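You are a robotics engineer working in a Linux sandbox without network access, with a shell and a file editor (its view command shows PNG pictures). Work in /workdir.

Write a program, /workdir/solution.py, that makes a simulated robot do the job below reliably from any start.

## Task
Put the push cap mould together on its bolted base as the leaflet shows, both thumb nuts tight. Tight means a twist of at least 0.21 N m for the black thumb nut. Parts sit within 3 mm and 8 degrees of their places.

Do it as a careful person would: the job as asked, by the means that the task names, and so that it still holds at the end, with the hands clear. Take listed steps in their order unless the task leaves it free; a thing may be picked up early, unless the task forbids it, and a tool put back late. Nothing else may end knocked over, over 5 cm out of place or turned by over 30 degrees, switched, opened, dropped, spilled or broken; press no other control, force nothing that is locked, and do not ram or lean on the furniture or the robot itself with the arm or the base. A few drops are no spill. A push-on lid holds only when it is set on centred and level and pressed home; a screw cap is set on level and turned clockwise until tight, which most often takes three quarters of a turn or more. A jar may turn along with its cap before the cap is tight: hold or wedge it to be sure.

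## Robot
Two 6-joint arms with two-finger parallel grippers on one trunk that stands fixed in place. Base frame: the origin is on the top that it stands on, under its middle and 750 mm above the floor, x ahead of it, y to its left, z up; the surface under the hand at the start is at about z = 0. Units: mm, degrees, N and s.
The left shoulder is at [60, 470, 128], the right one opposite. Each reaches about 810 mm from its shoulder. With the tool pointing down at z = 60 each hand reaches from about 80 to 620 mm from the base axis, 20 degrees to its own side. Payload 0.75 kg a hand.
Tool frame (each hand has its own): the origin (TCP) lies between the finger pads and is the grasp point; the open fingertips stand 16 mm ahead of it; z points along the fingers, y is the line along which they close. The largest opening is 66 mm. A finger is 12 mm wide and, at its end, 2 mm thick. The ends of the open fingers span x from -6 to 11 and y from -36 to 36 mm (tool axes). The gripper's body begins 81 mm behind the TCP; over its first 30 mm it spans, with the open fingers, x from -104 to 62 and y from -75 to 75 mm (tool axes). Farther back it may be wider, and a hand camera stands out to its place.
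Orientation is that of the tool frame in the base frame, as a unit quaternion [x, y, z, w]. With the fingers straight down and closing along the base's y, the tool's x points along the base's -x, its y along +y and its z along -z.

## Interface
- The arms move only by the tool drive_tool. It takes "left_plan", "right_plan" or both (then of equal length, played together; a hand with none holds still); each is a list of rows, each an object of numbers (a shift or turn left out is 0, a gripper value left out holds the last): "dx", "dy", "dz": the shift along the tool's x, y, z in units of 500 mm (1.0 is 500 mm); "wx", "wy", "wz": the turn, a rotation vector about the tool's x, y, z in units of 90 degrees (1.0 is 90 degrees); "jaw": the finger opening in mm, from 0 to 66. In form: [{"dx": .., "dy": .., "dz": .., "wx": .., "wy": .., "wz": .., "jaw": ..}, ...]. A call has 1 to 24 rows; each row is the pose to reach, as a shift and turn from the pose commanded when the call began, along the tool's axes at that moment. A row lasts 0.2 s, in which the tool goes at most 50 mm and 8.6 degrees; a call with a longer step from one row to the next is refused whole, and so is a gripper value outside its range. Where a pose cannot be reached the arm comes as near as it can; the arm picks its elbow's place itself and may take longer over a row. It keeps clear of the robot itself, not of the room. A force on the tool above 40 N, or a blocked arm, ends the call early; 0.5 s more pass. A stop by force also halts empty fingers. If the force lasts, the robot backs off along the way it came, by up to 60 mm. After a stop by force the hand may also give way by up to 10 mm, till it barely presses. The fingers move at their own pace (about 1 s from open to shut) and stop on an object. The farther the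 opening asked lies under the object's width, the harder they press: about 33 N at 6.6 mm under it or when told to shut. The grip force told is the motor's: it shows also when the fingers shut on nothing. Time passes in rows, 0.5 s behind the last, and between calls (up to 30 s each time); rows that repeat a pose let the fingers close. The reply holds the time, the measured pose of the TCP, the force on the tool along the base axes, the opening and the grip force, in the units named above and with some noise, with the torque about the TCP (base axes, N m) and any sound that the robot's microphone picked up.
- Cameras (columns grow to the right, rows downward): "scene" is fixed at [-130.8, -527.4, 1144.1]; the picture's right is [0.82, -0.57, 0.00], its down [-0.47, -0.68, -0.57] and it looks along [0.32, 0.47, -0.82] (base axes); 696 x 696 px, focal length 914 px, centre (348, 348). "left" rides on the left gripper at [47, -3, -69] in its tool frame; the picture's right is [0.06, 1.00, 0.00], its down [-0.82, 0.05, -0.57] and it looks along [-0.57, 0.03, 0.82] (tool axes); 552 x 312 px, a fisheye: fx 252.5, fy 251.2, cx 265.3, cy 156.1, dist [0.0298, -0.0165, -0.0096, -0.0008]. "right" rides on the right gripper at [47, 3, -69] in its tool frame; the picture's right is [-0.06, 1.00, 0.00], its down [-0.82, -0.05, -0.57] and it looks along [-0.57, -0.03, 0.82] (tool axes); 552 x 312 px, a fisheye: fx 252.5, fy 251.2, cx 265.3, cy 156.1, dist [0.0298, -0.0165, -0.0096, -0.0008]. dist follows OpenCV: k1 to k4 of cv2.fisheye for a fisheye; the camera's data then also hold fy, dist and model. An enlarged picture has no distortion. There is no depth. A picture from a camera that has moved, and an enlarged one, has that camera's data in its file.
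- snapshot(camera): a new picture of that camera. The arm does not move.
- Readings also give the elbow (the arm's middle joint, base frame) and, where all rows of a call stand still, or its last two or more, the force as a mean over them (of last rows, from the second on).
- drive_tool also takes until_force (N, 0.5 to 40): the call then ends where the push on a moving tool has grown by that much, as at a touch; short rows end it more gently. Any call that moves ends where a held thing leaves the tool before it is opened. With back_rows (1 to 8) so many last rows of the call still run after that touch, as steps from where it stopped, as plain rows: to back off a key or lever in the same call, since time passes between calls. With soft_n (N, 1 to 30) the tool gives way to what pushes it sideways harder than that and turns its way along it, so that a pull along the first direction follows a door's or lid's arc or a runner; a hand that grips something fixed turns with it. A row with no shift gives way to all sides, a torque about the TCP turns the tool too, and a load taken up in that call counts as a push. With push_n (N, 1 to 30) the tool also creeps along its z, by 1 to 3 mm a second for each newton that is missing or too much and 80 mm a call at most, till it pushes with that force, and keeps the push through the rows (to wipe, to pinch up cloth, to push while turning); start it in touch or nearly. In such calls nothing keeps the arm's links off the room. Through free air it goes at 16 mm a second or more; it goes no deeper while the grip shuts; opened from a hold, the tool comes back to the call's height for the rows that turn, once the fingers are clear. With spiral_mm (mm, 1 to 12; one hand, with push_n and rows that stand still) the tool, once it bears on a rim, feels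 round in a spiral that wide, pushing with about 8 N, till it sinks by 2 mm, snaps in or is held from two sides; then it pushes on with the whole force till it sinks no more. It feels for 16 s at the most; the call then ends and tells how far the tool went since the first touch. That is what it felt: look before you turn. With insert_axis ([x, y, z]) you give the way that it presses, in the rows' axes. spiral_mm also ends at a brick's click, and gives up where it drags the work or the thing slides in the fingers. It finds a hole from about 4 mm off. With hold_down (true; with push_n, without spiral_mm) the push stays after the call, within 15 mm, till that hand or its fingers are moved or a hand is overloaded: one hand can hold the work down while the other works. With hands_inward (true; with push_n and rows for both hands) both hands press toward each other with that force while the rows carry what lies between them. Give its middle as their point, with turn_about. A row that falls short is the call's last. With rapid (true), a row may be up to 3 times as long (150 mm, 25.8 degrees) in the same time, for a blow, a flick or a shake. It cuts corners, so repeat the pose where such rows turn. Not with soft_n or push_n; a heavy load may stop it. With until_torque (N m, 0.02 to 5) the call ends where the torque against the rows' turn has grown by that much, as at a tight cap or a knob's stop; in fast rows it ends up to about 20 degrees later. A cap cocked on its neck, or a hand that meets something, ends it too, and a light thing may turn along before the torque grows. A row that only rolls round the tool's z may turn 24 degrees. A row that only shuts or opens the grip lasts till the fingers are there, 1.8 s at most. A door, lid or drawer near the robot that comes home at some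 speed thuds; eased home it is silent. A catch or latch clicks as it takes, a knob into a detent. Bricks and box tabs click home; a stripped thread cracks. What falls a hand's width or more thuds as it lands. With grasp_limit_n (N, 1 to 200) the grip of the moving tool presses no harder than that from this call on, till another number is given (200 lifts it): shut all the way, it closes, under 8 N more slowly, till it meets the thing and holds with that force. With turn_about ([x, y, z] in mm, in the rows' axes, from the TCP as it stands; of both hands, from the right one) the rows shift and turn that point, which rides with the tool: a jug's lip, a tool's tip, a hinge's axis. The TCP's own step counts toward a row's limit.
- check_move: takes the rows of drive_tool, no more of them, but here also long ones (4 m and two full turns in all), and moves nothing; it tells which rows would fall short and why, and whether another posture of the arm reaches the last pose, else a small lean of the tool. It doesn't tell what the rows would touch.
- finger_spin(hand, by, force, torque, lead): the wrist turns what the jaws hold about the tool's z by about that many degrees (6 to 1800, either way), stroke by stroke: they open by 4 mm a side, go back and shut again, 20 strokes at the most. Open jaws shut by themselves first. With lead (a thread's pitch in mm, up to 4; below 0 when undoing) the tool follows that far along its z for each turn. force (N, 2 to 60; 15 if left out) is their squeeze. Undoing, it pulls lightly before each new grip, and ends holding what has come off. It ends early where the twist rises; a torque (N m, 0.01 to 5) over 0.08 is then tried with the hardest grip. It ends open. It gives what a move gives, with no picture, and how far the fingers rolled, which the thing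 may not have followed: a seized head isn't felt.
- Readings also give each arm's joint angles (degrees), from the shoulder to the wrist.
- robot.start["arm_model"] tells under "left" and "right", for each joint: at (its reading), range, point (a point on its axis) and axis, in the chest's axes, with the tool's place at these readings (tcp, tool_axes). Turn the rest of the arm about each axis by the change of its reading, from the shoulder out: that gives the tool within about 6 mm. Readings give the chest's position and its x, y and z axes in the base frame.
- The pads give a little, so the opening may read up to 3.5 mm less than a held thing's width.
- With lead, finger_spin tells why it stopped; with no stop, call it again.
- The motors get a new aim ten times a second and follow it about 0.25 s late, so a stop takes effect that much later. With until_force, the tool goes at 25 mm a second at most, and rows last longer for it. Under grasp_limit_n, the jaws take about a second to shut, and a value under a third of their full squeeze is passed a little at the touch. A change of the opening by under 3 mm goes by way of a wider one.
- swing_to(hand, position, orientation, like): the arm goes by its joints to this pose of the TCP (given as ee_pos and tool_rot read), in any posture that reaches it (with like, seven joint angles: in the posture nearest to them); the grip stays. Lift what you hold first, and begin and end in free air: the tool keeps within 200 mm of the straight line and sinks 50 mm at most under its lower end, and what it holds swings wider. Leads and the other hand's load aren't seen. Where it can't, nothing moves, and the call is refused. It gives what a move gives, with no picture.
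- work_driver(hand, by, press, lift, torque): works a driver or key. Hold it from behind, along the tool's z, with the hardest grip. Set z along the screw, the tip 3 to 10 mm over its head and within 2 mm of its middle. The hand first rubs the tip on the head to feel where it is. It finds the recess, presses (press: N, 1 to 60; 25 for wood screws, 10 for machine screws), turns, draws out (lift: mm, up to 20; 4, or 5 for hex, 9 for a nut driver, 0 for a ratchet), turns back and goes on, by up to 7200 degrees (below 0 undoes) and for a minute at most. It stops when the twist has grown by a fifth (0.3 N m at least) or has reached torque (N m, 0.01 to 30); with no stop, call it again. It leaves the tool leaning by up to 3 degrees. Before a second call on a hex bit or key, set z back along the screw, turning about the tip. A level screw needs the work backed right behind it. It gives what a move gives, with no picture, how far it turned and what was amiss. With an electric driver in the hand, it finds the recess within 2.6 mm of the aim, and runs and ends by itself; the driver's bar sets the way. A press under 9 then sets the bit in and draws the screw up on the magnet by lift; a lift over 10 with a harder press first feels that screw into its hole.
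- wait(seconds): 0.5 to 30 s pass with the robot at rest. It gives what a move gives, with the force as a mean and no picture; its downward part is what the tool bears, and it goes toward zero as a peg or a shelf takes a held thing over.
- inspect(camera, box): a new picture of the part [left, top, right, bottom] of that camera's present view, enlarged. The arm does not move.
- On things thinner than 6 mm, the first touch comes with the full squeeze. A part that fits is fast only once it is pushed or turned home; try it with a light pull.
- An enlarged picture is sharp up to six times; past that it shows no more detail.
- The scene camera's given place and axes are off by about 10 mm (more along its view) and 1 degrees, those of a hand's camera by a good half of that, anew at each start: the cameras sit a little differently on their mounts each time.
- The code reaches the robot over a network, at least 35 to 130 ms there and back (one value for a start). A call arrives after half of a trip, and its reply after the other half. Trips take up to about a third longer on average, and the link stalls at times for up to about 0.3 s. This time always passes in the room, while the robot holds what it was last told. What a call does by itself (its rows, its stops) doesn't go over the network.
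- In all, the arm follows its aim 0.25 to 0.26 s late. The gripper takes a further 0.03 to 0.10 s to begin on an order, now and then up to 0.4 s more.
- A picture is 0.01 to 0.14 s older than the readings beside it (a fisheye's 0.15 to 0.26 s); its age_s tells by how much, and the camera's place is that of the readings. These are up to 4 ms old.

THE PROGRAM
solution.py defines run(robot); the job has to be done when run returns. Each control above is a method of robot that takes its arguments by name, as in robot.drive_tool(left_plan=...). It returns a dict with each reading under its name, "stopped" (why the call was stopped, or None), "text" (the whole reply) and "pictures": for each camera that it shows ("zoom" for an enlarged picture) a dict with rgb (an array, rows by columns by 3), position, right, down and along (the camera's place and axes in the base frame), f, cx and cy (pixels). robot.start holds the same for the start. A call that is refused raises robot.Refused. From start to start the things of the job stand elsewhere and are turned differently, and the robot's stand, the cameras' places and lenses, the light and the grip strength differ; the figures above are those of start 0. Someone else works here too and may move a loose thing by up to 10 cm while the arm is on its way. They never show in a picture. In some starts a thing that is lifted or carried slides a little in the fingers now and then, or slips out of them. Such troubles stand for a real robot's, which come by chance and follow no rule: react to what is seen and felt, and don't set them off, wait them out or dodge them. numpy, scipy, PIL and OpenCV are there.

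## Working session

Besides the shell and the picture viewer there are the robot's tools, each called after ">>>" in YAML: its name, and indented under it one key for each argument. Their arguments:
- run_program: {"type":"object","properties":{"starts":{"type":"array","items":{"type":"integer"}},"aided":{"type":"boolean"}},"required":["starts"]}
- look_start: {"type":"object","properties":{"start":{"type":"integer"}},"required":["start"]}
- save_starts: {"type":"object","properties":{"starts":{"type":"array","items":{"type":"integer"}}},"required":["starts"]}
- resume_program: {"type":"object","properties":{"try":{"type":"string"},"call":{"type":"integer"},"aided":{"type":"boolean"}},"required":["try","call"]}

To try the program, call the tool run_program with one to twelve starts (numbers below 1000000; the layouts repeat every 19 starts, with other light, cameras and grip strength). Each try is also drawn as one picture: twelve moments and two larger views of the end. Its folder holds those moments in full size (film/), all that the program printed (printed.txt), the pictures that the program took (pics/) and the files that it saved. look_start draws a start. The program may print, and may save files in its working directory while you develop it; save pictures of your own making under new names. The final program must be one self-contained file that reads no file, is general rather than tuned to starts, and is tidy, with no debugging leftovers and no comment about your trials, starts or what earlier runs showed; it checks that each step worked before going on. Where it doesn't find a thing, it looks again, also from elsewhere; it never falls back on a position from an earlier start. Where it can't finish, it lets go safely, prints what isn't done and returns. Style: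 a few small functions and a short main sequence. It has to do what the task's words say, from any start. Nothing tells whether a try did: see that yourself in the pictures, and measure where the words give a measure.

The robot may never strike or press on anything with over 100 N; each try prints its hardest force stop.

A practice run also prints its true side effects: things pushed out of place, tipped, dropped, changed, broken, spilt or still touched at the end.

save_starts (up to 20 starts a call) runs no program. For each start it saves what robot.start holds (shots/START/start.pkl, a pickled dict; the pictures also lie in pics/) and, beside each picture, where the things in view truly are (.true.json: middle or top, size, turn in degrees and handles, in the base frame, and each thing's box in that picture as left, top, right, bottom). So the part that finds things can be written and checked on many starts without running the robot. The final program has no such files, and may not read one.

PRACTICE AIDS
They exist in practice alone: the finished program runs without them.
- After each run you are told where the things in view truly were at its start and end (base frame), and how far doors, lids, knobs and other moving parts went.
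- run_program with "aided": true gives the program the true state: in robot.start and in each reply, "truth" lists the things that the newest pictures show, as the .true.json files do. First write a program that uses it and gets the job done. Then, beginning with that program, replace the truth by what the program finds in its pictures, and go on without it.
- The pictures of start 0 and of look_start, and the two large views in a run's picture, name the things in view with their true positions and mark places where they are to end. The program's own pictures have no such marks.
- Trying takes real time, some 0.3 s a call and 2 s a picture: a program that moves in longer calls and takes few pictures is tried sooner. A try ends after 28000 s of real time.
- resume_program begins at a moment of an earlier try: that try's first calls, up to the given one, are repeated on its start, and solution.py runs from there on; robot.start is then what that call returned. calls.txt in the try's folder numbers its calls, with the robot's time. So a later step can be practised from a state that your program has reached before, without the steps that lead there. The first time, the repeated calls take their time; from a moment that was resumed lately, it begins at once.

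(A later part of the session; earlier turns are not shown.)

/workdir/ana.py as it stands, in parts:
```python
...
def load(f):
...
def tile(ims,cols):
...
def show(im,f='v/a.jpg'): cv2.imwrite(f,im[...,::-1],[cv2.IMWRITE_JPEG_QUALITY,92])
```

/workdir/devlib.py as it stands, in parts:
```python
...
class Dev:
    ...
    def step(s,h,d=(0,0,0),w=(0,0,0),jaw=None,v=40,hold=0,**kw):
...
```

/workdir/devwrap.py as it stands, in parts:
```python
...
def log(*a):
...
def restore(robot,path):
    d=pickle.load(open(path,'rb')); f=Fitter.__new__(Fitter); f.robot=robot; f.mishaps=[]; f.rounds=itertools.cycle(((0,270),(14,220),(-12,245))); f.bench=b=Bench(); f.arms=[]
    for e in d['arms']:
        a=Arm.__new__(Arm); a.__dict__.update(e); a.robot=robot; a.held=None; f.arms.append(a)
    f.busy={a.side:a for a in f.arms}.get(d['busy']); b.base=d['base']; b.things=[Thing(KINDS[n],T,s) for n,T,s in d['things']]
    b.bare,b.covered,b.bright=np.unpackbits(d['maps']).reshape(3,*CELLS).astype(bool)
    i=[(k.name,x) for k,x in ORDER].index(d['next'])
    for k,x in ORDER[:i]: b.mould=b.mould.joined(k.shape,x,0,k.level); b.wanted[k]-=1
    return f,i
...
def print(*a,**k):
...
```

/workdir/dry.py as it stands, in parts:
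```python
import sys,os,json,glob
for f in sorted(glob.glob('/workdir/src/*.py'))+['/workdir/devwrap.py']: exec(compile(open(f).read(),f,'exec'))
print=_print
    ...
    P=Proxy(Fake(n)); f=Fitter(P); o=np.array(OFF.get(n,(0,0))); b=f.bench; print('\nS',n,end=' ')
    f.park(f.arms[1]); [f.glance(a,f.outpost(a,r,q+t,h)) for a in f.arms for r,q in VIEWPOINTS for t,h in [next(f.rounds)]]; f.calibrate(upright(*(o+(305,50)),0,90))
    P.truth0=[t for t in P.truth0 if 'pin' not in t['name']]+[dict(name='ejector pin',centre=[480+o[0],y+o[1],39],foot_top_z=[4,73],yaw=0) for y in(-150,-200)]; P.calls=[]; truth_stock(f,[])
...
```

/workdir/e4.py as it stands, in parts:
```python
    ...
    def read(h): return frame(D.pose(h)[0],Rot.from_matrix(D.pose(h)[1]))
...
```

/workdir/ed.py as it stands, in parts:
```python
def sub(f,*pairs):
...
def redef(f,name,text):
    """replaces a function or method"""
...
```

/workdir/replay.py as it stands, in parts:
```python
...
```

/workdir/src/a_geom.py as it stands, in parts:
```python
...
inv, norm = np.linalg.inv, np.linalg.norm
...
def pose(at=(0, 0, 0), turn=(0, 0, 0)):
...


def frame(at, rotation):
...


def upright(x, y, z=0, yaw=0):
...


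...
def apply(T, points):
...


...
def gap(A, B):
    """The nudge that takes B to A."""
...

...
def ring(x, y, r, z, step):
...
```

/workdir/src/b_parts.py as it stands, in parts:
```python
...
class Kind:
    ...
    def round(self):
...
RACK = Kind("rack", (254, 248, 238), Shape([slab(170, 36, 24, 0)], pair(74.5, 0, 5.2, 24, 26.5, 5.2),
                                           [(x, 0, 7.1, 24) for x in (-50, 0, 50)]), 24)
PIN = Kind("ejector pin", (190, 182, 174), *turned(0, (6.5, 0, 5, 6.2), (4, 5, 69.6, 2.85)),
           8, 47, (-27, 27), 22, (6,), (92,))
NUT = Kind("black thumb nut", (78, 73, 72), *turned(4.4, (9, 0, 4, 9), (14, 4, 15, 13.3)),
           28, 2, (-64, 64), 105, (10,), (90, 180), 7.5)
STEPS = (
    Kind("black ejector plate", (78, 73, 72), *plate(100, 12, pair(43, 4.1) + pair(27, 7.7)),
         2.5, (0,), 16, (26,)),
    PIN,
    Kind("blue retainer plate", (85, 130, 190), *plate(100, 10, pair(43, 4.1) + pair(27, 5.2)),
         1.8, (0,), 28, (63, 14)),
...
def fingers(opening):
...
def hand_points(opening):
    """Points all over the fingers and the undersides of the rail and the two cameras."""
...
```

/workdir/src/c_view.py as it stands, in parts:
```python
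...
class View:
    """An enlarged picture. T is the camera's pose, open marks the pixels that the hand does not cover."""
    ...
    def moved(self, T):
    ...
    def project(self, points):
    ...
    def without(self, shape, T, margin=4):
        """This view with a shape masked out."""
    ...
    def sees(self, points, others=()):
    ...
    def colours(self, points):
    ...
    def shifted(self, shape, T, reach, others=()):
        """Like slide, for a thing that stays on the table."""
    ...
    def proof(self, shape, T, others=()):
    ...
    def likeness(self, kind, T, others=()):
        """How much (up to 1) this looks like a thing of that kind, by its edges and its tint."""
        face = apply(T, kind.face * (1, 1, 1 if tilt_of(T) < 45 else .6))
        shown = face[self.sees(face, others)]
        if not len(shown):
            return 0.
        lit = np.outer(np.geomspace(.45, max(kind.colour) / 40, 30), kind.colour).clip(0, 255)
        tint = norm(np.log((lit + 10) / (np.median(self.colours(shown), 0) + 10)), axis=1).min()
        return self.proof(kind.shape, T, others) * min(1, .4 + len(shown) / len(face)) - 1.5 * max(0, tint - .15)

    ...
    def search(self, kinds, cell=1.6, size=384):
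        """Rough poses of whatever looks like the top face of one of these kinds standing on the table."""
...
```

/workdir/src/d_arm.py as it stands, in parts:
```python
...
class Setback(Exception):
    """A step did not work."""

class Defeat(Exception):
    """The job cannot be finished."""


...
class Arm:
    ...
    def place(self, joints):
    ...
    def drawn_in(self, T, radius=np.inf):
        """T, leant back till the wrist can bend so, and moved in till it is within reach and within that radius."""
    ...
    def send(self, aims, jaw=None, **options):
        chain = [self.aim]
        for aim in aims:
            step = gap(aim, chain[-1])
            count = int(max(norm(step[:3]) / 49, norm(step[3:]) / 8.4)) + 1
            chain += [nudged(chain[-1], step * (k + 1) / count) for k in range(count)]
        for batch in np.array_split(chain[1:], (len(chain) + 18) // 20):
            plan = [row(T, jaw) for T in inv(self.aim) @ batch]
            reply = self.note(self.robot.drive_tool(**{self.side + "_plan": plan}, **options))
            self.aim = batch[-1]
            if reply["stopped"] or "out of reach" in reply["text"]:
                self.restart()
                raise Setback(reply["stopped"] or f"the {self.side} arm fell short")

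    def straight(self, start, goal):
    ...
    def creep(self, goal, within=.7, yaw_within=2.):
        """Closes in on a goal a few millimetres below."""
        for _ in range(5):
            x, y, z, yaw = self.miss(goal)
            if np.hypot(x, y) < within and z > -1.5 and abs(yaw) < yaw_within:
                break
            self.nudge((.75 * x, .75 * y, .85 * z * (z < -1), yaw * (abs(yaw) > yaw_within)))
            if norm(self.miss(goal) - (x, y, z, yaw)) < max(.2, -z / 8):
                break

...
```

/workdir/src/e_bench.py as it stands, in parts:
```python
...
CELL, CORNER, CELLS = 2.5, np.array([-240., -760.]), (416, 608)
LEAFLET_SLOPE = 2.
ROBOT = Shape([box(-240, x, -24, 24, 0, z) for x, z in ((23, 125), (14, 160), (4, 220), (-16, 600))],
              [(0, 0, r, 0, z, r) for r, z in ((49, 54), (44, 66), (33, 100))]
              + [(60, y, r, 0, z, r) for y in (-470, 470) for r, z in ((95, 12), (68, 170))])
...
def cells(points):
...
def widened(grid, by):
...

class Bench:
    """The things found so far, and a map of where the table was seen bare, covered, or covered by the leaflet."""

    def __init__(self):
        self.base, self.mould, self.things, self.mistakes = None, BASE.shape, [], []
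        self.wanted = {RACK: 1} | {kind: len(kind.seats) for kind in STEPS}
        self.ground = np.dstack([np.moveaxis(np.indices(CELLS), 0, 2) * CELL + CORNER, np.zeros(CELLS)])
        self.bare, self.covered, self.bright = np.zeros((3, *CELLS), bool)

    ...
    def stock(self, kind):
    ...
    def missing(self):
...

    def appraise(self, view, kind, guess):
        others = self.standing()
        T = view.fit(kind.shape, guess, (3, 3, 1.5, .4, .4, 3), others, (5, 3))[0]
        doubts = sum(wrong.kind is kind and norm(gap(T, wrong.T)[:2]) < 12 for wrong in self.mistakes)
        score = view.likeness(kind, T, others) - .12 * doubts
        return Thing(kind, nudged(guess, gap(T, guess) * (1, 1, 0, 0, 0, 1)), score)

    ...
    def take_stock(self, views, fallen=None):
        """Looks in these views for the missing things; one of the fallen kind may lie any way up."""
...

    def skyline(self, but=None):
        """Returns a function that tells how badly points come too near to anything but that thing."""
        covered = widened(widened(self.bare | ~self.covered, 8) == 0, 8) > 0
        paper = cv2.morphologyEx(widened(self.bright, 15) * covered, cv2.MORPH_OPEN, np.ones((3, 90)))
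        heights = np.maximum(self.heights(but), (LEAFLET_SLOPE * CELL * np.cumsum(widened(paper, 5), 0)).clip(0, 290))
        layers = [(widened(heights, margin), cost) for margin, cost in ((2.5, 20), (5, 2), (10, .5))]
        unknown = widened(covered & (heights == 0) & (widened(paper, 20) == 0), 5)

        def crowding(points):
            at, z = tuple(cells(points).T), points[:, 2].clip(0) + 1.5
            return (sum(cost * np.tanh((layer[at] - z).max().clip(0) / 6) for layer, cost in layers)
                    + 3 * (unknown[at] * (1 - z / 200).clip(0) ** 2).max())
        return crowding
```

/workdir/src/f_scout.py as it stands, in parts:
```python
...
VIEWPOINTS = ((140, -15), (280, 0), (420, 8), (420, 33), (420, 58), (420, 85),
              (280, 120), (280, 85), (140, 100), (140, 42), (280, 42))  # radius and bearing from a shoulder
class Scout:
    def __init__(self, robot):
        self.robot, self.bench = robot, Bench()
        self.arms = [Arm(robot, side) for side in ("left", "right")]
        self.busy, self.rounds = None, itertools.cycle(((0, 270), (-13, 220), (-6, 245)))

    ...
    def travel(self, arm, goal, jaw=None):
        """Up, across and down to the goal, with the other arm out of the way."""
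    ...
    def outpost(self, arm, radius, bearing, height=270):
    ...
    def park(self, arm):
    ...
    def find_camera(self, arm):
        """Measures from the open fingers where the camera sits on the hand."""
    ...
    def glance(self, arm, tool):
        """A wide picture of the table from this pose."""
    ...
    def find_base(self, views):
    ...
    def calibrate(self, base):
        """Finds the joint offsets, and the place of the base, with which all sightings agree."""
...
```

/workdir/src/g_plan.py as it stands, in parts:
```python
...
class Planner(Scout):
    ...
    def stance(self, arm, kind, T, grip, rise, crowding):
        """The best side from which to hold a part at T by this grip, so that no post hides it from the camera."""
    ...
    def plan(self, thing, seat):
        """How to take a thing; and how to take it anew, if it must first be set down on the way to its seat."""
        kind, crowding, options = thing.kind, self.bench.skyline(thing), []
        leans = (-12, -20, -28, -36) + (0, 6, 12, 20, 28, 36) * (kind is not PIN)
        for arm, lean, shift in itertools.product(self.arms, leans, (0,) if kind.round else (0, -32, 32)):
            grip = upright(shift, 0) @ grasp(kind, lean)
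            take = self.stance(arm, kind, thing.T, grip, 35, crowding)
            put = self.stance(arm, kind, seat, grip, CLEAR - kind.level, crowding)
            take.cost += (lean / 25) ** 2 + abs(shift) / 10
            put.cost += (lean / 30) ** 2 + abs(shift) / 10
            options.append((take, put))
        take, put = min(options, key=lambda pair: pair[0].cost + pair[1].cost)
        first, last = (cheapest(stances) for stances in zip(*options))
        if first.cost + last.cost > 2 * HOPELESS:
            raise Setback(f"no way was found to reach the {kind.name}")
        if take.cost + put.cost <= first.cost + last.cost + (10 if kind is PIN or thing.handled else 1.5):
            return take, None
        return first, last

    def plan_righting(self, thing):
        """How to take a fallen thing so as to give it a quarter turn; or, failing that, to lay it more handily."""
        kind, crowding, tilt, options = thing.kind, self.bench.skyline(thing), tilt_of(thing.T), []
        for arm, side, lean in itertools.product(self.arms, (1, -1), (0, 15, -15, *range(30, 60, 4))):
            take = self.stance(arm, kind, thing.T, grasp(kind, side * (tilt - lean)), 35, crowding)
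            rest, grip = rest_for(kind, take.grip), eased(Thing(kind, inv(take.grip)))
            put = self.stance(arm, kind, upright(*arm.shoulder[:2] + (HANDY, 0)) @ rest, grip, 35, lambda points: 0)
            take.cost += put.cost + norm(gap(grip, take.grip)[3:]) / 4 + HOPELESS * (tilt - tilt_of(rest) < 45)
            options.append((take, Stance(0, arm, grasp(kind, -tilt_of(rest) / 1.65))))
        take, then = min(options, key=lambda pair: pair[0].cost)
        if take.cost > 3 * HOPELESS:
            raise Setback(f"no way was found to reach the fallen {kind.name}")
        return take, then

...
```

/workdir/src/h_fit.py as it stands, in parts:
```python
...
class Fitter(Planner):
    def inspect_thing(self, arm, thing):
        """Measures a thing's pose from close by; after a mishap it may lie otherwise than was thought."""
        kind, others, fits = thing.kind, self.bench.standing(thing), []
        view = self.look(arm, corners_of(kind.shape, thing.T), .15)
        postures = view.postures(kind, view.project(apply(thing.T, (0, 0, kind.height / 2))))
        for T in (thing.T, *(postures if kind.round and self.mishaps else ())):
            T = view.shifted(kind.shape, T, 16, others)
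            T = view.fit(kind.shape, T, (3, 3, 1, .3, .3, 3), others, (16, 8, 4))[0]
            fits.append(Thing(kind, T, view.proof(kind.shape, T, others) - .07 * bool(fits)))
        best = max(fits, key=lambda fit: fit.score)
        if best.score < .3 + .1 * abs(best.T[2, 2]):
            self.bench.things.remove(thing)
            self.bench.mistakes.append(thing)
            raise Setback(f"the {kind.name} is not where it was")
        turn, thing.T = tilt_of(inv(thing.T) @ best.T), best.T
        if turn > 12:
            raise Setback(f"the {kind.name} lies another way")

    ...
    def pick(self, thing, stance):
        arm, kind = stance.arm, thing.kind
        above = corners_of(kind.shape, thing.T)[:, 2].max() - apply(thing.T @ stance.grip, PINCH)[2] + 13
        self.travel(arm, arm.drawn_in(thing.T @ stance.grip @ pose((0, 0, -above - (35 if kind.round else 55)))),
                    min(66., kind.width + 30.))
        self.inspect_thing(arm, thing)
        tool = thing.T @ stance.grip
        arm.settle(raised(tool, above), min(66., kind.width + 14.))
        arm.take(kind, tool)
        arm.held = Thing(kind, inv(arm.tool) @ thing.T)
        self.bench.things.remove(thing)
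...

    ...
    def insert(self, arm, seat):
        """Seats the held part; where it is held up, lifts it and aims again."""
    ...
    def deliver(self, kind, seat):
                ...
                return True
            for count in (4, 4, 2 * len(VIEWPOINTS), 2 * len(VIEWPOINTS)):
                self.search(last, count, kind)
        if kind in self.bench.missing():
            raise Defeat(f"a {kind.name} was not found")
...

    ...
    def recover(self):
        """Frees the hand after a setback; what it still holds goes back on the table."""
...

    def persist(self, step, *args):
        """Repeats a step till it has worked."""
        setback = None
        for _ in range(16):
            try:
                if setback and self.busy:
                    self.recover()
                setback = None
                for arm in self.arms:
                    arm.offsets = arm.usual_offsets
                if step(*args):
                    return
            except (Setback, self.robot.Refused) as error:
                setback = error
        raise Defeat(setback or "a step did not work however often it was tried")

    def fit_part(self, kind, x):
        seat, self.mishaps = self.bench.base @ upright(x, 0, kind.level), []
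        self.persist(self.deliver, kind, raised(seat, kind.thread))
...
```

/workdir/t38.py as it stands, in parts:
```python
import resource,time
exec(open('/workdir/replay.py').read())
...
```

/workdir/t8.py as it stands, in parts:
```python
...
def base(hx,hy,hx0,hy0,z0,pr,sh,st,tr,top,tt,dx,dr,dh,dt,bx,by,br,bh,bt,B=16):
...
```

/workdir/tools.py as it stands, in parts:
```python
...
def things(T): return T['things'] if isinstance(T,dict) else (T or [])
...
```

```bash
cd /workdir && cat > t39.py <<'E'
exec(open('/workdir/replay.py').read())
from ana import tile,show
d=pickle.load(open('runs/033_start83/log.pkl','rb')); ims=[]; b=Bench()
for c in d['cases']:
    if c['tag']!='survey': continue
    p=d['calls'][c['n']-1][2]['pic']; v=View(dict(p,rgb=cv2.imdecode(p['rgb'],1)),c['tool']@c['mount']).without(fingers(66),c['tool']); b.base=c['base']
    P=np.array([[651,-233,15.]]); uv=v.project(P)[0]
    if (abs(uv-276)<300).all() or c['n']==588:
        g=[T for k,T in v.search([NUT]) if norm(T[:2,3]-P[0,:2])<25]
        t=b.appraise(v,NUT,v.shifted(NUT.shape,upright(651,-233),15))
        print(c['n'],c['tool'][:3,3].round(),uv.round(),v.sees(P),len(g),'%.2f'%t.score,t.T[:2,3].round())
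        im=v.rgb.copy(); cv2.circle(im,tuple(int(x) for x in (uv if c['n']!=588 else v.project(np.array([366,-636,14.])))),30,(255,0,255),1); cv2.putText(im,str(c['n']),(5,25),0,.9,(255,255,0),2); ims.append(cv2.resize(im,(380,380)))
show(tile(ims[:8],4))
E
python3 t39.py
```

```text
32 [ 342. -469.  269.] [543. 478.] [False] 0 0.00 [ 651. -233.]
34 [ 474. -416.  275.] [470. 389.] [False] 0 0.00 [ 653. -234.]
36 [ 415. -242.  272.] [159. 426.] [ True] 1 -0.17 [ 654. -233.]
50 [ 266. -282.  273.] [ 93. 517.] [ True] 0 -0.75 [ 654. -233.]
558 [ 270. -281.  270.] [ 82. 507.] [False] 0 -0.64 [ 654. -232.]
568 [ 413. -239.  270.] [148. 419.] [ True] 1 -0.12 [ 655. -233.]
588 [ 340. -471.  269.] [531. 493.] [False] 0 0.00 [ 651. -233.]
```

View /workdir/v/a.jpg

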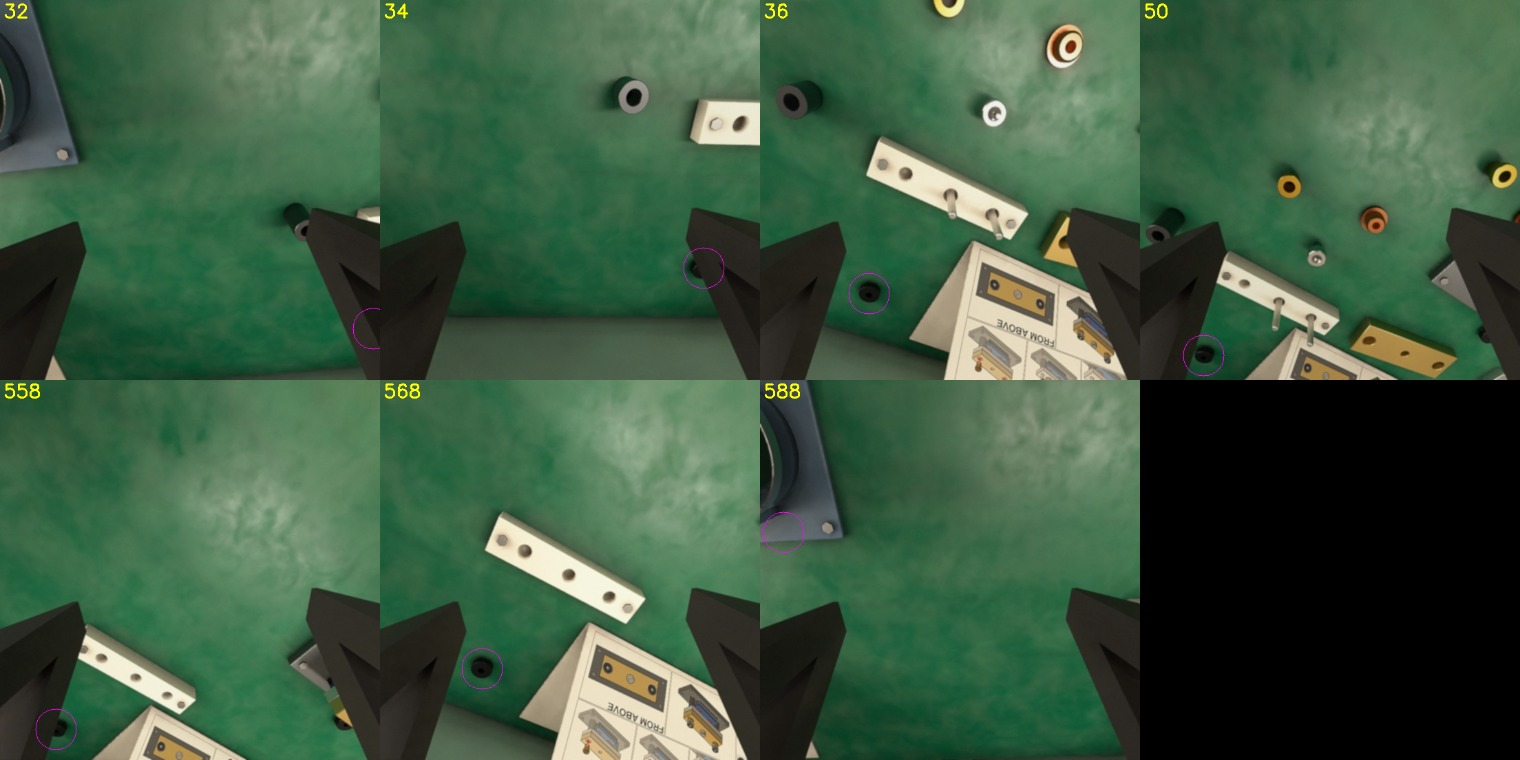

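```bash
cd /workdir
cat > t40.py <<'E'
import sys
sys.argv=sys.argv[:1]
exec(open('/workdir/dry.py').read().split("if __name__")[0])
os.chdir('/workdir'); sys.path.insert(0,'/workdir')
from ana import tile,show
ims=[]; lows=[]
for r in sorted(glob.glob('runs/03[023]_*')):
    cks=sorted(glob.glob(r+'/ck/*.pkl'),key=lambda p:int(os.path.basename(p)[:-4]))
    if not cks: continue
    f,_=restore(None,cks[0]); b=f.bench; s=int(r.split('start')[1])
    lows.append(min(t.score for t in b.things if t.kind is not PIN))
    covered=widened(widened(b.bare|~b.covered,8)==0,8)>0
    paper=cv2.morphologyEx(widened(b.bright,15)*covered,cv2.MORPH_OPEN,np.ones((3,90)))
    heights=np.maximum(b.heights(),(2*CELL*np.cumsum(widened(paper,5),0)).clip(0,290))
    unknown=covered&(heights==0)&(widened(paper,20)==0)
    bulky=widened(widened(~unknown,25)==0,25)>0
    dist=CELL*cv2.distanceTransform((~bulky).astype('u1'),cv2.DIST_L2,5)
    C=pickle.load(open(r+'/log.pkl','rb'))['calls']; best=(999,); im=np.dstack([bulky*255,b.bare*90+unknown*160,heights.clip(0,60)*4]).astype('u1')
    for n,(name,kw,e) in enumerate(C[70:585 if s==83 else None],71):
        if name!='drive_tool': continue
        h='left' if 'left_plan' in kw else 'right'
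        if e[h+'_ee_pos'][2]>110: continue
        P=apply(frame(e[h+'_ee_pos'],Rotation.from_quat(e[h+'_tool_rot'])),hand_points(60)[::7]); d=dist[tuple(cells(P).T)]
        best=min(best,(round(d.min()),n,*P[d.argmin()].round().tolist())); im[tuple(cells(P[::5]).T)]=255
    if best[0]<25: print(s,s%19,best)
    if s in(83,87,108,104,86,75): ims.append(im[::-1,::-1][:,::1].copy())
print(np.sort(lows)); show(cv2.resize(tile(ims,3),None,fx=.75,fy=.75))
E
python3 t40.py; python3 - <<'E'
exec(open('/workdir/replay.py').read())
d=pickle.load(open('runs/033_start83/log.pkl','rb')); b=Bench()
for c in d['cases']:
    if c['tag']=='survey' and c['n'] in(36,50,568):
        p=d['calls'][c['n']-1][2]['pic']; v=View(dict(p,rgb=cv2.imdecode(p['rgb'],1)),c['tool']@c['mount']); b.base=c['base']; t=b.appraise(v,NUT,v.shifted(NUT.shape,upright(651,-233),15))
        print(np.median(v.colours(apply(t.T,NUT.face)),0),v.proof(NUT.shape,t.T),np.median(v.colours(apply(t.T,ring(0,0,40,0,5)[:,:3])),0))
E
```

```text
[18.74 19.83 16.99] 0.6829876789257888 [34.69 91.59 56.62]
[13.85 15.6  12.97] 0.5497379895723236 [29.44 70.75 42.47]
[19.22 20.56 17.46] 0.7028961764900571 [35.72 86.93 55.07]/workdir/t40.py:17: RuntimeWarning: overflow encountered in multiply
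  dist=CELL*cv2.distanceTransform((~bulky).astype('u1'),cv2.DIST_L2,5)
Traceback (most recent call last):
  File "/workdir/t40.py", line 24, in <module>
    best=min(best,(round(d.min()),n,*P[d.argmin()].round().tolist())); im[tuple(cells(P[::5]).T)]=255
                   ~~~~~^^^^^^^^^
OverflowError: cannot convert float infinity to integer
```

View /workdir/v/a.jpg

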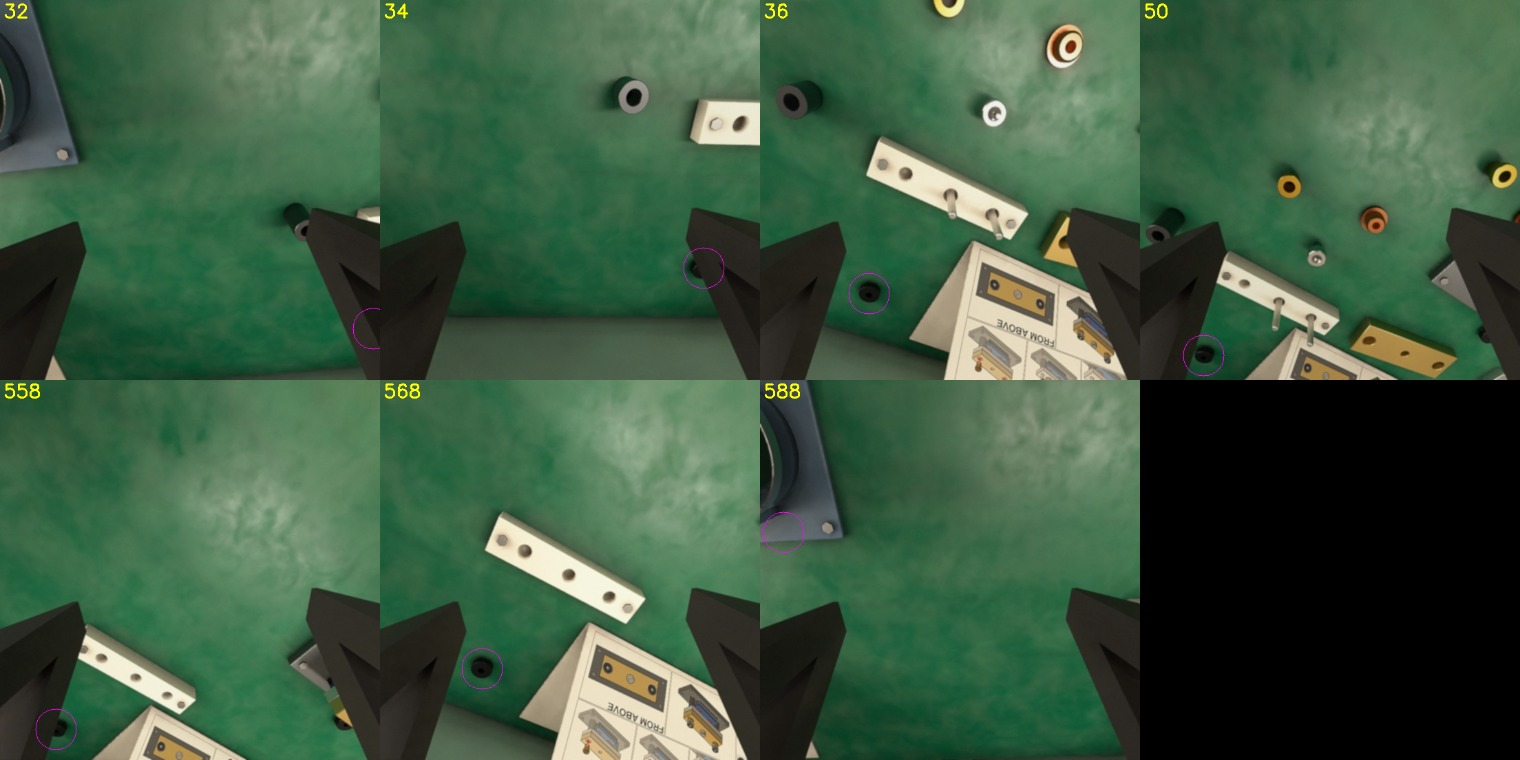

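```bash
cd /workdir && sed -i "s/cv2.DIST_L2,5)$/cv2.DIST_L2,5).clip(0,300)/" t40.py && rm v/a.jpg && python3 t40.py
```

```text
[0.48 0.48 0.48 0.49 0.5  0.52 0.52 0.54 0.55 0.55 0.56 0.59 0.61 0.61 0.61 0.61 0.62 0.63 0.63 0.64 0.64 0.64 0.64 0.65 0.65 0.65 0.66 0.66 0.66 0.66 0.66 0.67 0.67 0.68 0.7 ]
```

View /workdir/v/a.jpg

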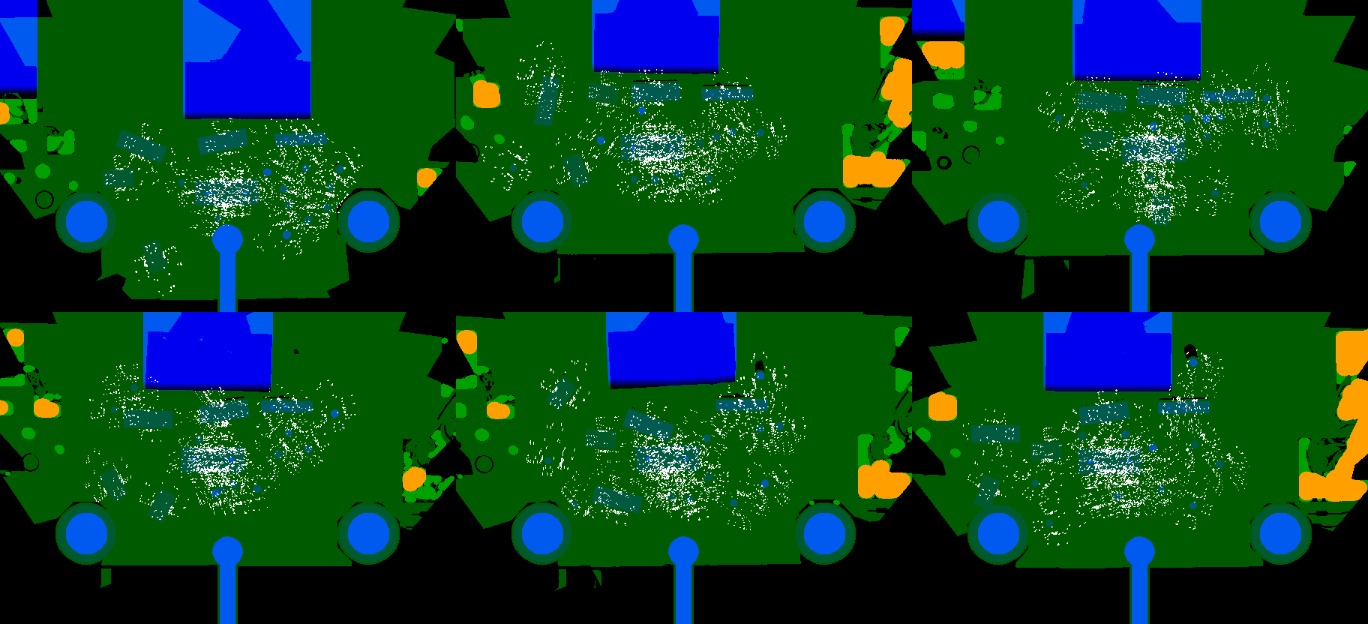

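```bash
cd /workdir && cp -r src bak/src033 && python3 - <<'E'
from ed import *
sub('c_view.py','np.geomspace(.45, max(kind.colour) / 40, 30), kind.colour)','np.geomspace(1 / 700, 1 / 40, 40) * max(kind.colour), kind.colour)')
sub('d_arm.py','''class Defeat(Exception):''','''class Bump(Setback):
    """A hand ran against something."""


class Defeat(Exception):''','''                raise Setback(reply["stopped"] or f"the {self.side} arm fell short")
''','''                reason = reply["stopped"] or f"the {self.side} arm fell short"
                raise Bump(reason) if "force" in reason or "blocked" in reason else Setback(reason)
''','.85 * z * (z < -1)','.85 * max(z, -5) * (z < -1)','< max(.2, -z / 8):','< np.clip(-z / 8, .2, 1):')
redef('e_bench.py','skyline','''
    def skyline(self, but=None):
        """Returns a function that tells how badly points come too near to anything but that thing."""
        covered = narrowed(widened(self.bare | ~self.covered, 8), 8) == 0
        paper = cv2.morphologyEx(widened(self.bright, 15) * covered, cv2.MORPH_OPEN, np.ones((3, 90)))
        heights = np.maximum(self.heights(but), (LEAFLET_SLOPE * CELL * np.cumsum(widened(paper, 5), 0)).clip(0, 290))
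        unknown = widened(covered & (heights == 0) & (widened(paper, 20) == 0), 5)
        bulky = widened(narrowed(widened(unknown, 20), 52), 37)
        heights = np.maximum(heights, TALL * bulky)
        layers = [(widened(heights, margin), cost) for margin, cost in ((2.5, 20), (5, 2), (10, .5))]

        def crowding(points):
            at, z = tuple(cells(points).T), points[:, 2].clip(0) + 1.5
            return (sum(cost * np.tanh((layer[at] - z).max().clip(0) / 6) for layer, cost in layers)
                    + 3 * (unknown[at] * (1 - z / 200).clip(0) ** 2).max())
        return crowding
''')
sub('e_bench.py','''LEAFLET_SLOPE = 2.
''','''LEAFLET_SLOPE = 2.
TALL = 350.  # the height assumed for a bulky thing that is no part of the job
''','''class Bench:''','''def narrowed(grid, by):
    return -widened(-grid, by)


class Bench:''','''    def appraise(''','''    def doubt(self, thing):
        """Strikes a thing from the stock, to be looked for anew."""
        self.things.remove(thing)
        self.mistakes.append(thing)

    def appraise(''')
sub('g_plan.py','''            raise Setback(f"no way was found to reach the {kind.name}")''','''            self.bench.doubt(thing)
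            raise Setback(f"no way was found to reach the {kind.name}")''','''            raise Setback(f"no way was found to reach the fallen''','''            self.bench.doubt(thing)
            raise Setback(f"no way was found to reach the fallen''')
sub('h_fit.py','''            self.bench.things.remove(thing)
            self.bench.mistakes.append(thing)
''','''            self.bench.doubt(thing)
''','''        self.travel(arm, arm.drawn_in(thing.T @ stance.grip @ pose((0, 0, -above - (35 if kind.round else 55)))),
                    min(66., kind.width + 30.))
''','''        lookout = arm.drawn_in(thing.T @ stance.grip @ pose((0, 0, -above - (35 if kind.round else 55))))
        try:
            self.travel(arm, lookout, min(66., kind.width + 30.))
        except Bump:
            self.mishaps.append(thing.T @ stance.grip)
            self.bench.doubt(thing)
            raise
''')
redef('h_fit.py','persist','''
    def persist(self, step, *args):
        """Repeats a step till it has worked; gives up sooner where the hand keeps running against something."""
        setback, patience = None, 16
        while patience > 0:
            try:
                if setback and self.busy:
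                    self.recover()
                setback = None
                for arm in self.arms:
                    arm.offsets = arm.usual_offsets
                if step(*args):
                    return
            except (Setback, self.robot.Refused) as error:
                setback = error
            patience -= 5 if isinstance(setback, Bump) else 1
        raise Defeat(setback or "a step did not work however often it was tried")
''')
E
sed -i 's/^    bulky=.*/    bulky=widened(narrowed(widened(widened(unknown,5),20),52),37)>0/; s/best\[0\]<25/best[0]<40/' t40.py; rm v/a.jpg; python3 t40.py 2>&1 | grep -v -i "warn\|dist="
cat > t41.py <<'E'
# offline survey on logged runs: weakest true scores, strongest phantoms
exec(open('/workdir/replay.py').read())
K={k.name:k for k in(*STEPS,RACK)}
for r in sorted(glob.glob('runs/'+sys.argv[1]))[int(sys.argv[2])::2]:
    if not os.path.exists(r+'/log.pkl'): continue
    d=pickle.load(open(r+'/log.pkl','rb')); b=Bench(); V=[]
    for c in [c for c in d['cases'] if c['tag']=='survey'][:22]:
        p=d['calls'][c['n']-1][2]['pic']; V.append(View(dict(p,rgb=cv2.imdecode(p['rgb'],1)),c['tool']@c['mount']).without(fingers(66),c['tool'])); b.base=c['base']
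    old=pickle.load(open(min(glob.glob(r+'/ck/*.pkl'),key=lambda p:int(os.path.basename(p)[:-4])),'rb'))['things']
    C=[]; ad=b.adopt; b.adopt=lambda c,l:(C.extend(c),ad(c,l)); b.take_stock(V)
    s=lambda t:'%s %.2f'%(t.kind.name[-9:],t.score)
    ph=max((t for t in C if t.kind is not PIN and not any(map(t.lies_in,b.things))),key=lambda t:t.score)
    print(r[14:],[k.name for k in b.missing()],'low',s(min((t for t in b.things if t.kind is not PIN),key=lambda t:t.score)),'| ph',s(ph),ph.T[:2,3].round(),*['NEW '+s(t)+str(t.T[:2,3].round()) for t in b.things if not any(n==t.kind.name and norm(gap(T,t.T)[:2])<10 for n,T,_ in old)],flush=True)
E
(OMP_NUM_THREADS=1 python3 t41.py '03[023]_*' 0 > /tmp/a0 2>&1 &  OMP_NUM_THREADS=1 python3 t41.py '03[023]_*' 1 > /tmp/a1 2>&1; wait); cat /tmp/a0 /tmp/a1
```

```text
49 11 (23, 369, 429.0, 587.0, 155.0)
52 14 (37, 146, 415.0, 538.0, 198.0)
87 11 (23, 319, 430.0, 587.0, 227.0)
90 14 (33, 140, 414.0, 541.0, 201.0)
93 17 (23, 408, 654.0, -148.0, 160.0)
[0.48 0.48 0.48 0.49 0.5  0.52 0.52 0.54 0.55 0.55 0.56 0.59 0.61 0.61 0.61 0.61 0.62 0.63 0.63 0.64 0.64 0.64 0.64 0.65 0.65 0.65 0.66 0.66 0.66 0.66 0.66 0.67 0.67 0.68 0.7 ]
39 [] low prue bush 0.55 | ph thumb nut 0.49 [ 396. -173.]
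41 [] low prue bush 0.62 | ph thumb nut 0.49 [190. 151.]
44 [] low prue bush 0.63 | ph thumb nut 0.47 [156.  39.]
46 [] low prue bush 0.67 | ph thumb nut 0.49 [220. 111.]
49 [] low prue bush 0.66 | ph ity plate 0.45 [ -86. -128.]
52 [] low prue bush 0.67 | ph thumb nut 0.46 [ 358. -114.]
56 [] low prue bush 0.48 | ph thumb nut 0.51 [349. 661.]
58 [] low prue bush 0.52 | ph thumb nut 0.49 [ 399. -115.]
62 [] low prue bush 0.55 | ph thumb nut 0.49 [195. 214.]
66 [] low uide bush 0.62 | ph thumb nut 0.50 [ 235. -107.]
69 [] low prue bush 0.59 | ph thumb nut 0.46 [ 359. -122.]
72 [] low prue bush 0.61 | ph thumb nut 0.52 [146. -41.]
104 [] low prue bush 0.66 | ph thumb nut 0.48 [ 234. -107.]
75 [] low prue bush 0.53 | ph thumb nut 0.47 [ 430. -204.]
79 [] low prue bush 0.64 | ph thumb nut 0.49 [190. 151.]
83 [] low prue bush 0.60 | ph thumb nut 0.48 [205.  22.] NEW thumb nut 0.71[ 654. -233.]
87 [] low prue bush 0.63 | ph thumb nut 0.43 [ 655. -172.]
93 [] low prue bush 0.65 | ph thumb nut 0.47 [122.  37.]
40 [] low uide bush 0.53 | ph thumb nut 0.47 [239.  14.]
43 [] low prue bush 0.61 | ph thumb nut 0.49 [196. 215.]
45 [] low prue bush 0.60 | ph thumb nut 0.49 [208.  22.] NEW thumb nut 0.70[ 654. -234.]
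48 [] low prue bush 0.64 | ph thumb nut 0.48 [373. 771.]
51 [] low prue bush 0.67 | ph thumb nut 0.48 [349. 264.]
55 [] low uide bush 0.68 | ph thumb nut 0.50 [122.  38.]
57 [] low prue bush 0.63 | ph thumb nut 0.49 [392. 202.]
61 [] low prue bush 0.61 | ph thumb nut 0.45 [ 100. -243.]
65 [] low uide bush 0.65 | ph thumb nut 0.50 [220. 111.]
70 [] low prue bush 0.65 | ph thumb nut 0.47 [356. 318.]
73 [] low prue bush 0.50 | ph thumb nut 0.50 [400.  22.]
108 [] low prue bush 0.69 | ph thumb nut 0.47 [350. 263.]
78 [] low uide bush 0.49 | ph thumb nut 0.47 [239.  67.]
82 [] low prue bush 0.64 | ph thumb nut 0.45 [158. -10.]
86 [] low prue bush 0.64 | ph thumb nut 0.40 [ 620. -251.]
90 [] low prue bush 0.66 | ph thumb nut 0.43 [369. -51.]
94 [] low prue bush 0.55 | ph thumb nut 0.53 [392. -71.]
```

```bash
cd /workdir && python3 - <<'E'
from ed import *
sub('f_scout.py','((0, 270), (-13, 220), (-6, 245))','((1, 270), (.7, 220), (.87, 245))')
redef('f_scout.py','survey','''
    def viewpoints(self):
        """Arms and poses from which to see the table; from one round to the next they fan out differently."""
        fan, height = next(self.rounds)
        return [(arm, self.outpost(arm, radius, 50 + fan * (bearing - 50), height))
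                for arm in self.arms for radius, bearing in VIEWPOINTS]

    def survey(self):
        """Measures the cameras and the arms, and finds the base and the parts."""
        views, posts = [], self.viewpoints()
        self.park(self.arms[1])
        for arm in self.arms:
            self.find_camera(arm)
            views += [self.glance(*post) for post in posts if post[0] is arm]
        self.calibrate(self.find_base(views))
        self.bench.take_stock([v.moved(v.arm.place(v.read + v.arm.offsets) @ v.arm.mount) for v in views])
        self.search(self.bench.base)
        return True
''')
redef('f_scout.py','search','''
    def search(self, near, fallen=None, count=None):
        """Looks for what is missing from fresh viewpoints (all, or so many), the nearest to that pose first."""
        posts = sorted(self.viewpoints(), key=lambda post: norm(gap(post[1] @ upright(-50, 0), near)[:2]))
        for arm, tool in posts[:count]:
            if self.bench.missing():
                self.bench.take_stock([self.glance(arm, tool)], fallen)
''')
sub('h_fit.py','''            for count in (4, 4, 2 * len(VIEWPOINTS), 2 * len(VIEWPOINTS)):
                self.search(last, count, kind)
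''','''            for count in (4, 4, None, None, None):
                self.search(last, kind, count)
''')
sub('/workdir/dry.py','[f.glance(a,f.outpost(a,r,q+t,h)) for a in f.arms for r,q in VIEWPOINTS for t,h in [next(f.rounds)]]','[f.glance(*p) for p in f.viewpoints()]')
sub('/workdir/devwrap.py','((0,270),(14,220),(-12,245))','((1,270),(.7,220),(.87,245))')
E
python3 dry.py 11 7 2>&1 | cut -c1-330
cat > x5.py <<'E'
# a third nut is wanted: all search rounds are run, and whatever is adopted is a phantom
@guarded
def run(robot):
    f=Fitter(robot); f.persist(f.survey); kind=NUT
    others=f.bench.stock(kind); stock=f.bench.stock; f.bench.wanted[kind]=1; f.bench.stock=lambda k:[t for t in stock(k) if t not in others]
    try: f.persist(f.deliver,kind,f.bench.base@upright(64,0,112))
    except Defeat as e: print(e)
    f.persist(f.withdraw)
E
./build.sh x5.py
```

```text
S 11 pla l6 1.6 ; pin r-12 0.2 >; pin l-12 0.2 ; pin r-36 2.1 ; pla l6 0.2 ; buf l0 0.0 ; buf l0 0.0 ; spa r-20 1.4 ; spa l-12 0.3 ; pla l0 0.4 ; cor r-20 0.7 ; cor l-12 0.2 ; pla l0 0.1 ; bus l0 0.0 ; bus l0 0.0 ; bus r0 0.0 >; bus l0 0.0 ; nut r-12 0.2 ; calls 482 t 718 cpu 21

S 7 pla l6 0.1 ; pin r-12 0.2 ; pin r-28 1.3 ; pla l6 0.7 ; buf l-12 0.5 ; buf l0 0.0 ; spa r0 0.0 ; spa l0 0.0 ; pla l0 0.2 ; cor r-12 0.2 ; cor l0 0.3 ; pla l-20 0.9 ; bus r0 0.0 ; bus l-12 0.3 ; bus r-12 0.2 ; nut l-12 2.2 ; calls 446 t 658 cpu 36
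ok 1537
```

>>> run_program:
  starts: [11,18,9]
  aided: true

```text
start 11: the program ran to its end; ended at 414 s after 195 calls; force stops 3, the hardest at 57 N; side effects: none; picture: runs/034_start11/film.png
truly, at the start (base frame, mm): black ejector plate middle [205.0, 507.0, 6.0], turned 159.0 degrees; blue retainer plate middle [341.0, 312.0, 5.0], turned 91.0 degrees; silver core plate middle [399.0, 478.0, 8.0], turned -90.0 degrees; gold cavity plate middle [465.0, 116.0, 10.0], turned -82.0 degrees; ejector pin middle [480.0, -100.0, 39.0], turned -90.0 degrees; red buffer middle [99.0, 301.0, 11.0], turned -174.0 degrees; grey spacer middle [348.0, -45.0, 22.0], turned 122.0 degrees; copper core middle [292.0, -269.0, 11.0], turned -95.0 degrees; brass guide bush middle [395.0, 46.0, 13.0], turned -66.0 degrees; ejector pin middle [480.0, -150.0, 39.0], turned -90.0 degrees; red buffer middle [233.0, 349.0, 11.0], turned -157.0 degrees; grey spacer middle [630.0, -185.0, 22.0], turned -125.0 degrees; copper core middle [210.0, -73.0, 11.0], turned 148.0 degrees; brass guide bush middle [190.0, 70.0, 13.0], turned 35.0 degrees; steel sprue bush middle [154.0, -178.0, 16.0], turned -23.0 degrees; black thumb nut middle [358.0, -185.0, 8.0], turned -178.0 degrees
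truly, at the end (base frame, mm): black ejector plate middle [205.0, 507.0, 6.0], turned 159.0 degrees; blue retainer plate middle [341.0, 312.0, 5.0], turned 91.0 degrees; silver core plate middle [399.0, 478.0, 8.0], turned -90.0 degrees; gold cavity plate middle [465.0, 116.0, 10.0], turned -82.0 degrees; ejector pin middle [480.0, -100.0, 39.0], turned -90.0 degrees; red buffer middle [99.0, 301.0, 11.0], turned -174.0 degrees; grey spacer middle [348.0, -45.0, 22.0], turned 122.0 degrees; copper core middle [292.0, -269.0, 11.0], turned -95.0 degrees; brass guide bush middle [395.0, 46.0, 13.0], turned -66.0 degrees; ejector pin middle [480.0, -150.0, 39.0], turned -90.0 degrees; red buffer middle [233.0, 349.0, 11.0], turned -157.0 degrees; grey spacer middle [630.0, -185.0, 22.0], turned -125.0 degrees; copper core middle [210.0, -73.0, 11.0], turned 148.0 degrees; brass guide bush middle [190.0, 70.0, 13.0], turned 35.0 degrees; steel sprue bush middle [154.0, -178.0, 16.0], turned -23.0 degrees; black thumb nut middle [358.0, -185.0, 8.0], turned -178.0 degrees
stopped in row 12 (left hand): the force on the tool passed its limit at 50 N (the readings are from after the

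start 18: the program ran to its end; ended at 715 s after 320 calls; force stops 2, the hardest at 51 N; side effects: none; picture: runs/034_start18/film.png
truly, at the start (base frame, mm): black ejector plate middle [104.0, -73.0, 6.0], turned 179.0 degrees; blue retainer plate middle [337.0, 135.0, 5.0], turned -78.0 degrees; silver core plate middle [464.0, 121.0, 8.0], turned -95.0 degrees; gold cavity plate middle [482.0, -79.0, 10.0], turned -91.0 degrees; ejector pin middle [480.0, -250.0, 39.0], turned -90.0 degrees; red buffer middle [189.0, 182.0, 11.0], turned -91.0 degrees; grey spacer middle [405.0, -227.0, 22.0], turned 80.0 degrees; copper core middle [386.0, -425.0, 11.0], turned 123.0 degrees; brass guide bush middle [407.0, -163.0, 13.0], turned 26.0 degrees; ejector pin middle [480.0, -300.0, 39.0], turned -90.0 degrees; red buffer middle [411.0, 265.0, 11.0], turned -99.0 degrees; grey spacer middle [382.0, -53.0, 22.0], turned 4.0 degrees; copper core middle [158.0, -255.0, 11.0], turned 59.0 degrees; brass guide bush middle [410.0, -274.0, 13.0], turned -1.0 degrees; steel sprue bush middle [468.0, -428.0, 16.0], turned 111.0 degrees; black thumb nut middle [212.0, -38.0, 8.0], turned -16.0 degrees
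truly, at the end (base frame, mm): black ejector plate middle [104.0, -73.0, 6.0], turned 179.0 degrees; blue retainer plate middle [337.0, 135.0, 5.0], turned -78.0 degrees; silver core plate middle [464.0, 121.0, 8.0], turned -95.0 degrees; gold cavity plate middle [482.0, -79.0, 10.0], turned -91.0 degrees; ejector pin middle [480.0, -250.0, 39.0], turned -90.0 degrees; red buffer middle [189.0, 182.0, 11.0], turned -91.0 degrees; grey spacer middle [405.0, -227.0, 22.0], turned 80.0 degrees; copper core middle [386.0, -425.0, 11.0], turned 123.0 degrees; brass guide bush middle [407.0, -163.0, 13.0], turned 26.0 degrees; ejector pin middle [480.0, -300.0, 39.0], turned -90.0 degrees; red buffer middle [411.0, 265.0, 11.0], turned -99.0 degrees; grey spacer middle [382.0, -53.0, 22.0], turned 4.0 degrees; copper core middle [158.0, -255.0, 11.0], turned 59.0 degrees; brass guide bush middle [410.0, -274.0, 13.0], turned -1.0 degrees; steel sprue bush middle [468.0, -428.0, 16.0], turned 111.0 degrees; black thumb nut middle [212.0, -38.0, 8.0], turned -16.0 degrees
the black thumb nut is not where it was

start 9: the program ran to its end; ended at 258 s after 133 calls; force stops 0; side effects: none; picture: runs/034_start9/film.png
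truly, at the start (base frame, mm): black ejector plate middle [208.0, 360.0, 6.0], turned 92.0 degrees; blue retainer plate middle [-56.0, 242.0, 5.0], turned 18.0 degrees; silver core plate middle [311.0, 283.0, 8.0], turned -111.0 degrees; gold cavity plate middle [324.0, 11.0, 10.0], turned 101.0 degrees; ejector pin middle [330.0, -200.0, 39.0], turned -90.0 degrees; red buffer middle [73.0, 27.0, 11.0], turned -96.0 degrees; grey spacer middle [13.0, -200.0, 22.0], turned -10.0 degrees; copper core middle [104.0, -334.0, 11.0], turned 58.0 degrees; brass guide bush middle [227.0, -381.0, 13.0], turned 47.0 degrees; ejector pin middle [330.0, -250.0, 39.0], turned -90.0 degrees; red buffer middle [191.0, 147.0, 11.0], turned 132.0 degrees; grey spacer middle [221.0, -141.0, 22.0], turned -164.0 degrees; copper core middle [63.0, -272.0, 11.0], turned 83.0 degrees; brass guide bush middle [164.0, -189.0, 13.0], turned -176.0 degrees; steel sprue bush middle [231.0, -264.0, 16.0], turned -58.0 degrees; black thumb nut middle [170.0, -347.0, 8.0], turned -12.0 degrees
truly, at the end (base frame, mm): black ejector plate middle [208.0, 360.0, 6.0], turned 92.0 degrees; blue retainer plate middle [-56.0, 242.0, 5.0], turned 18.0 degrees; silver core plate middle [311.0, 283.0, 8.0], turned -111.0 degrees; gold cavity plate middle [324.0, 11.0, 10.0], turned 101.0 degrees; ejector pin middle [330.0, -200.0, 39.0], turned -90.0 degrees; red buffer middle [73.0, 27.0, 11.0], turned -96.0 degrees; grey spacer middle [13.0, -200.0, 22.0], turned -10.0 degrees; copper core middle [104.0, -334.0, 11.0], turned 58.0 degrees; brass guide bush middle [227.0, -381.0, 13.0], turned 47.0 degrees; ejector pin middle [330.0, -250.0, 39.0], turned -90.0 degrees; red buffer middle [191.0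, 147.0, 11.0], turned 132.0 degrees; grey spacer middle [221.0, -141.0, 22.0], turned -164.0 degrees; copper core middle [63.0, -272.0, 11.0], turned 83.0 degrees; brass guide bush middle [164.0, -189.0, 13.0], turned -176.0 degrees; steel sprue bush middle [231.0, -264.0, 16.0], turned -58.0 degrees; black thumb nut middle [170.0, -347.0, 8.0], turned -12.0 degrees
the left arm fell short
```

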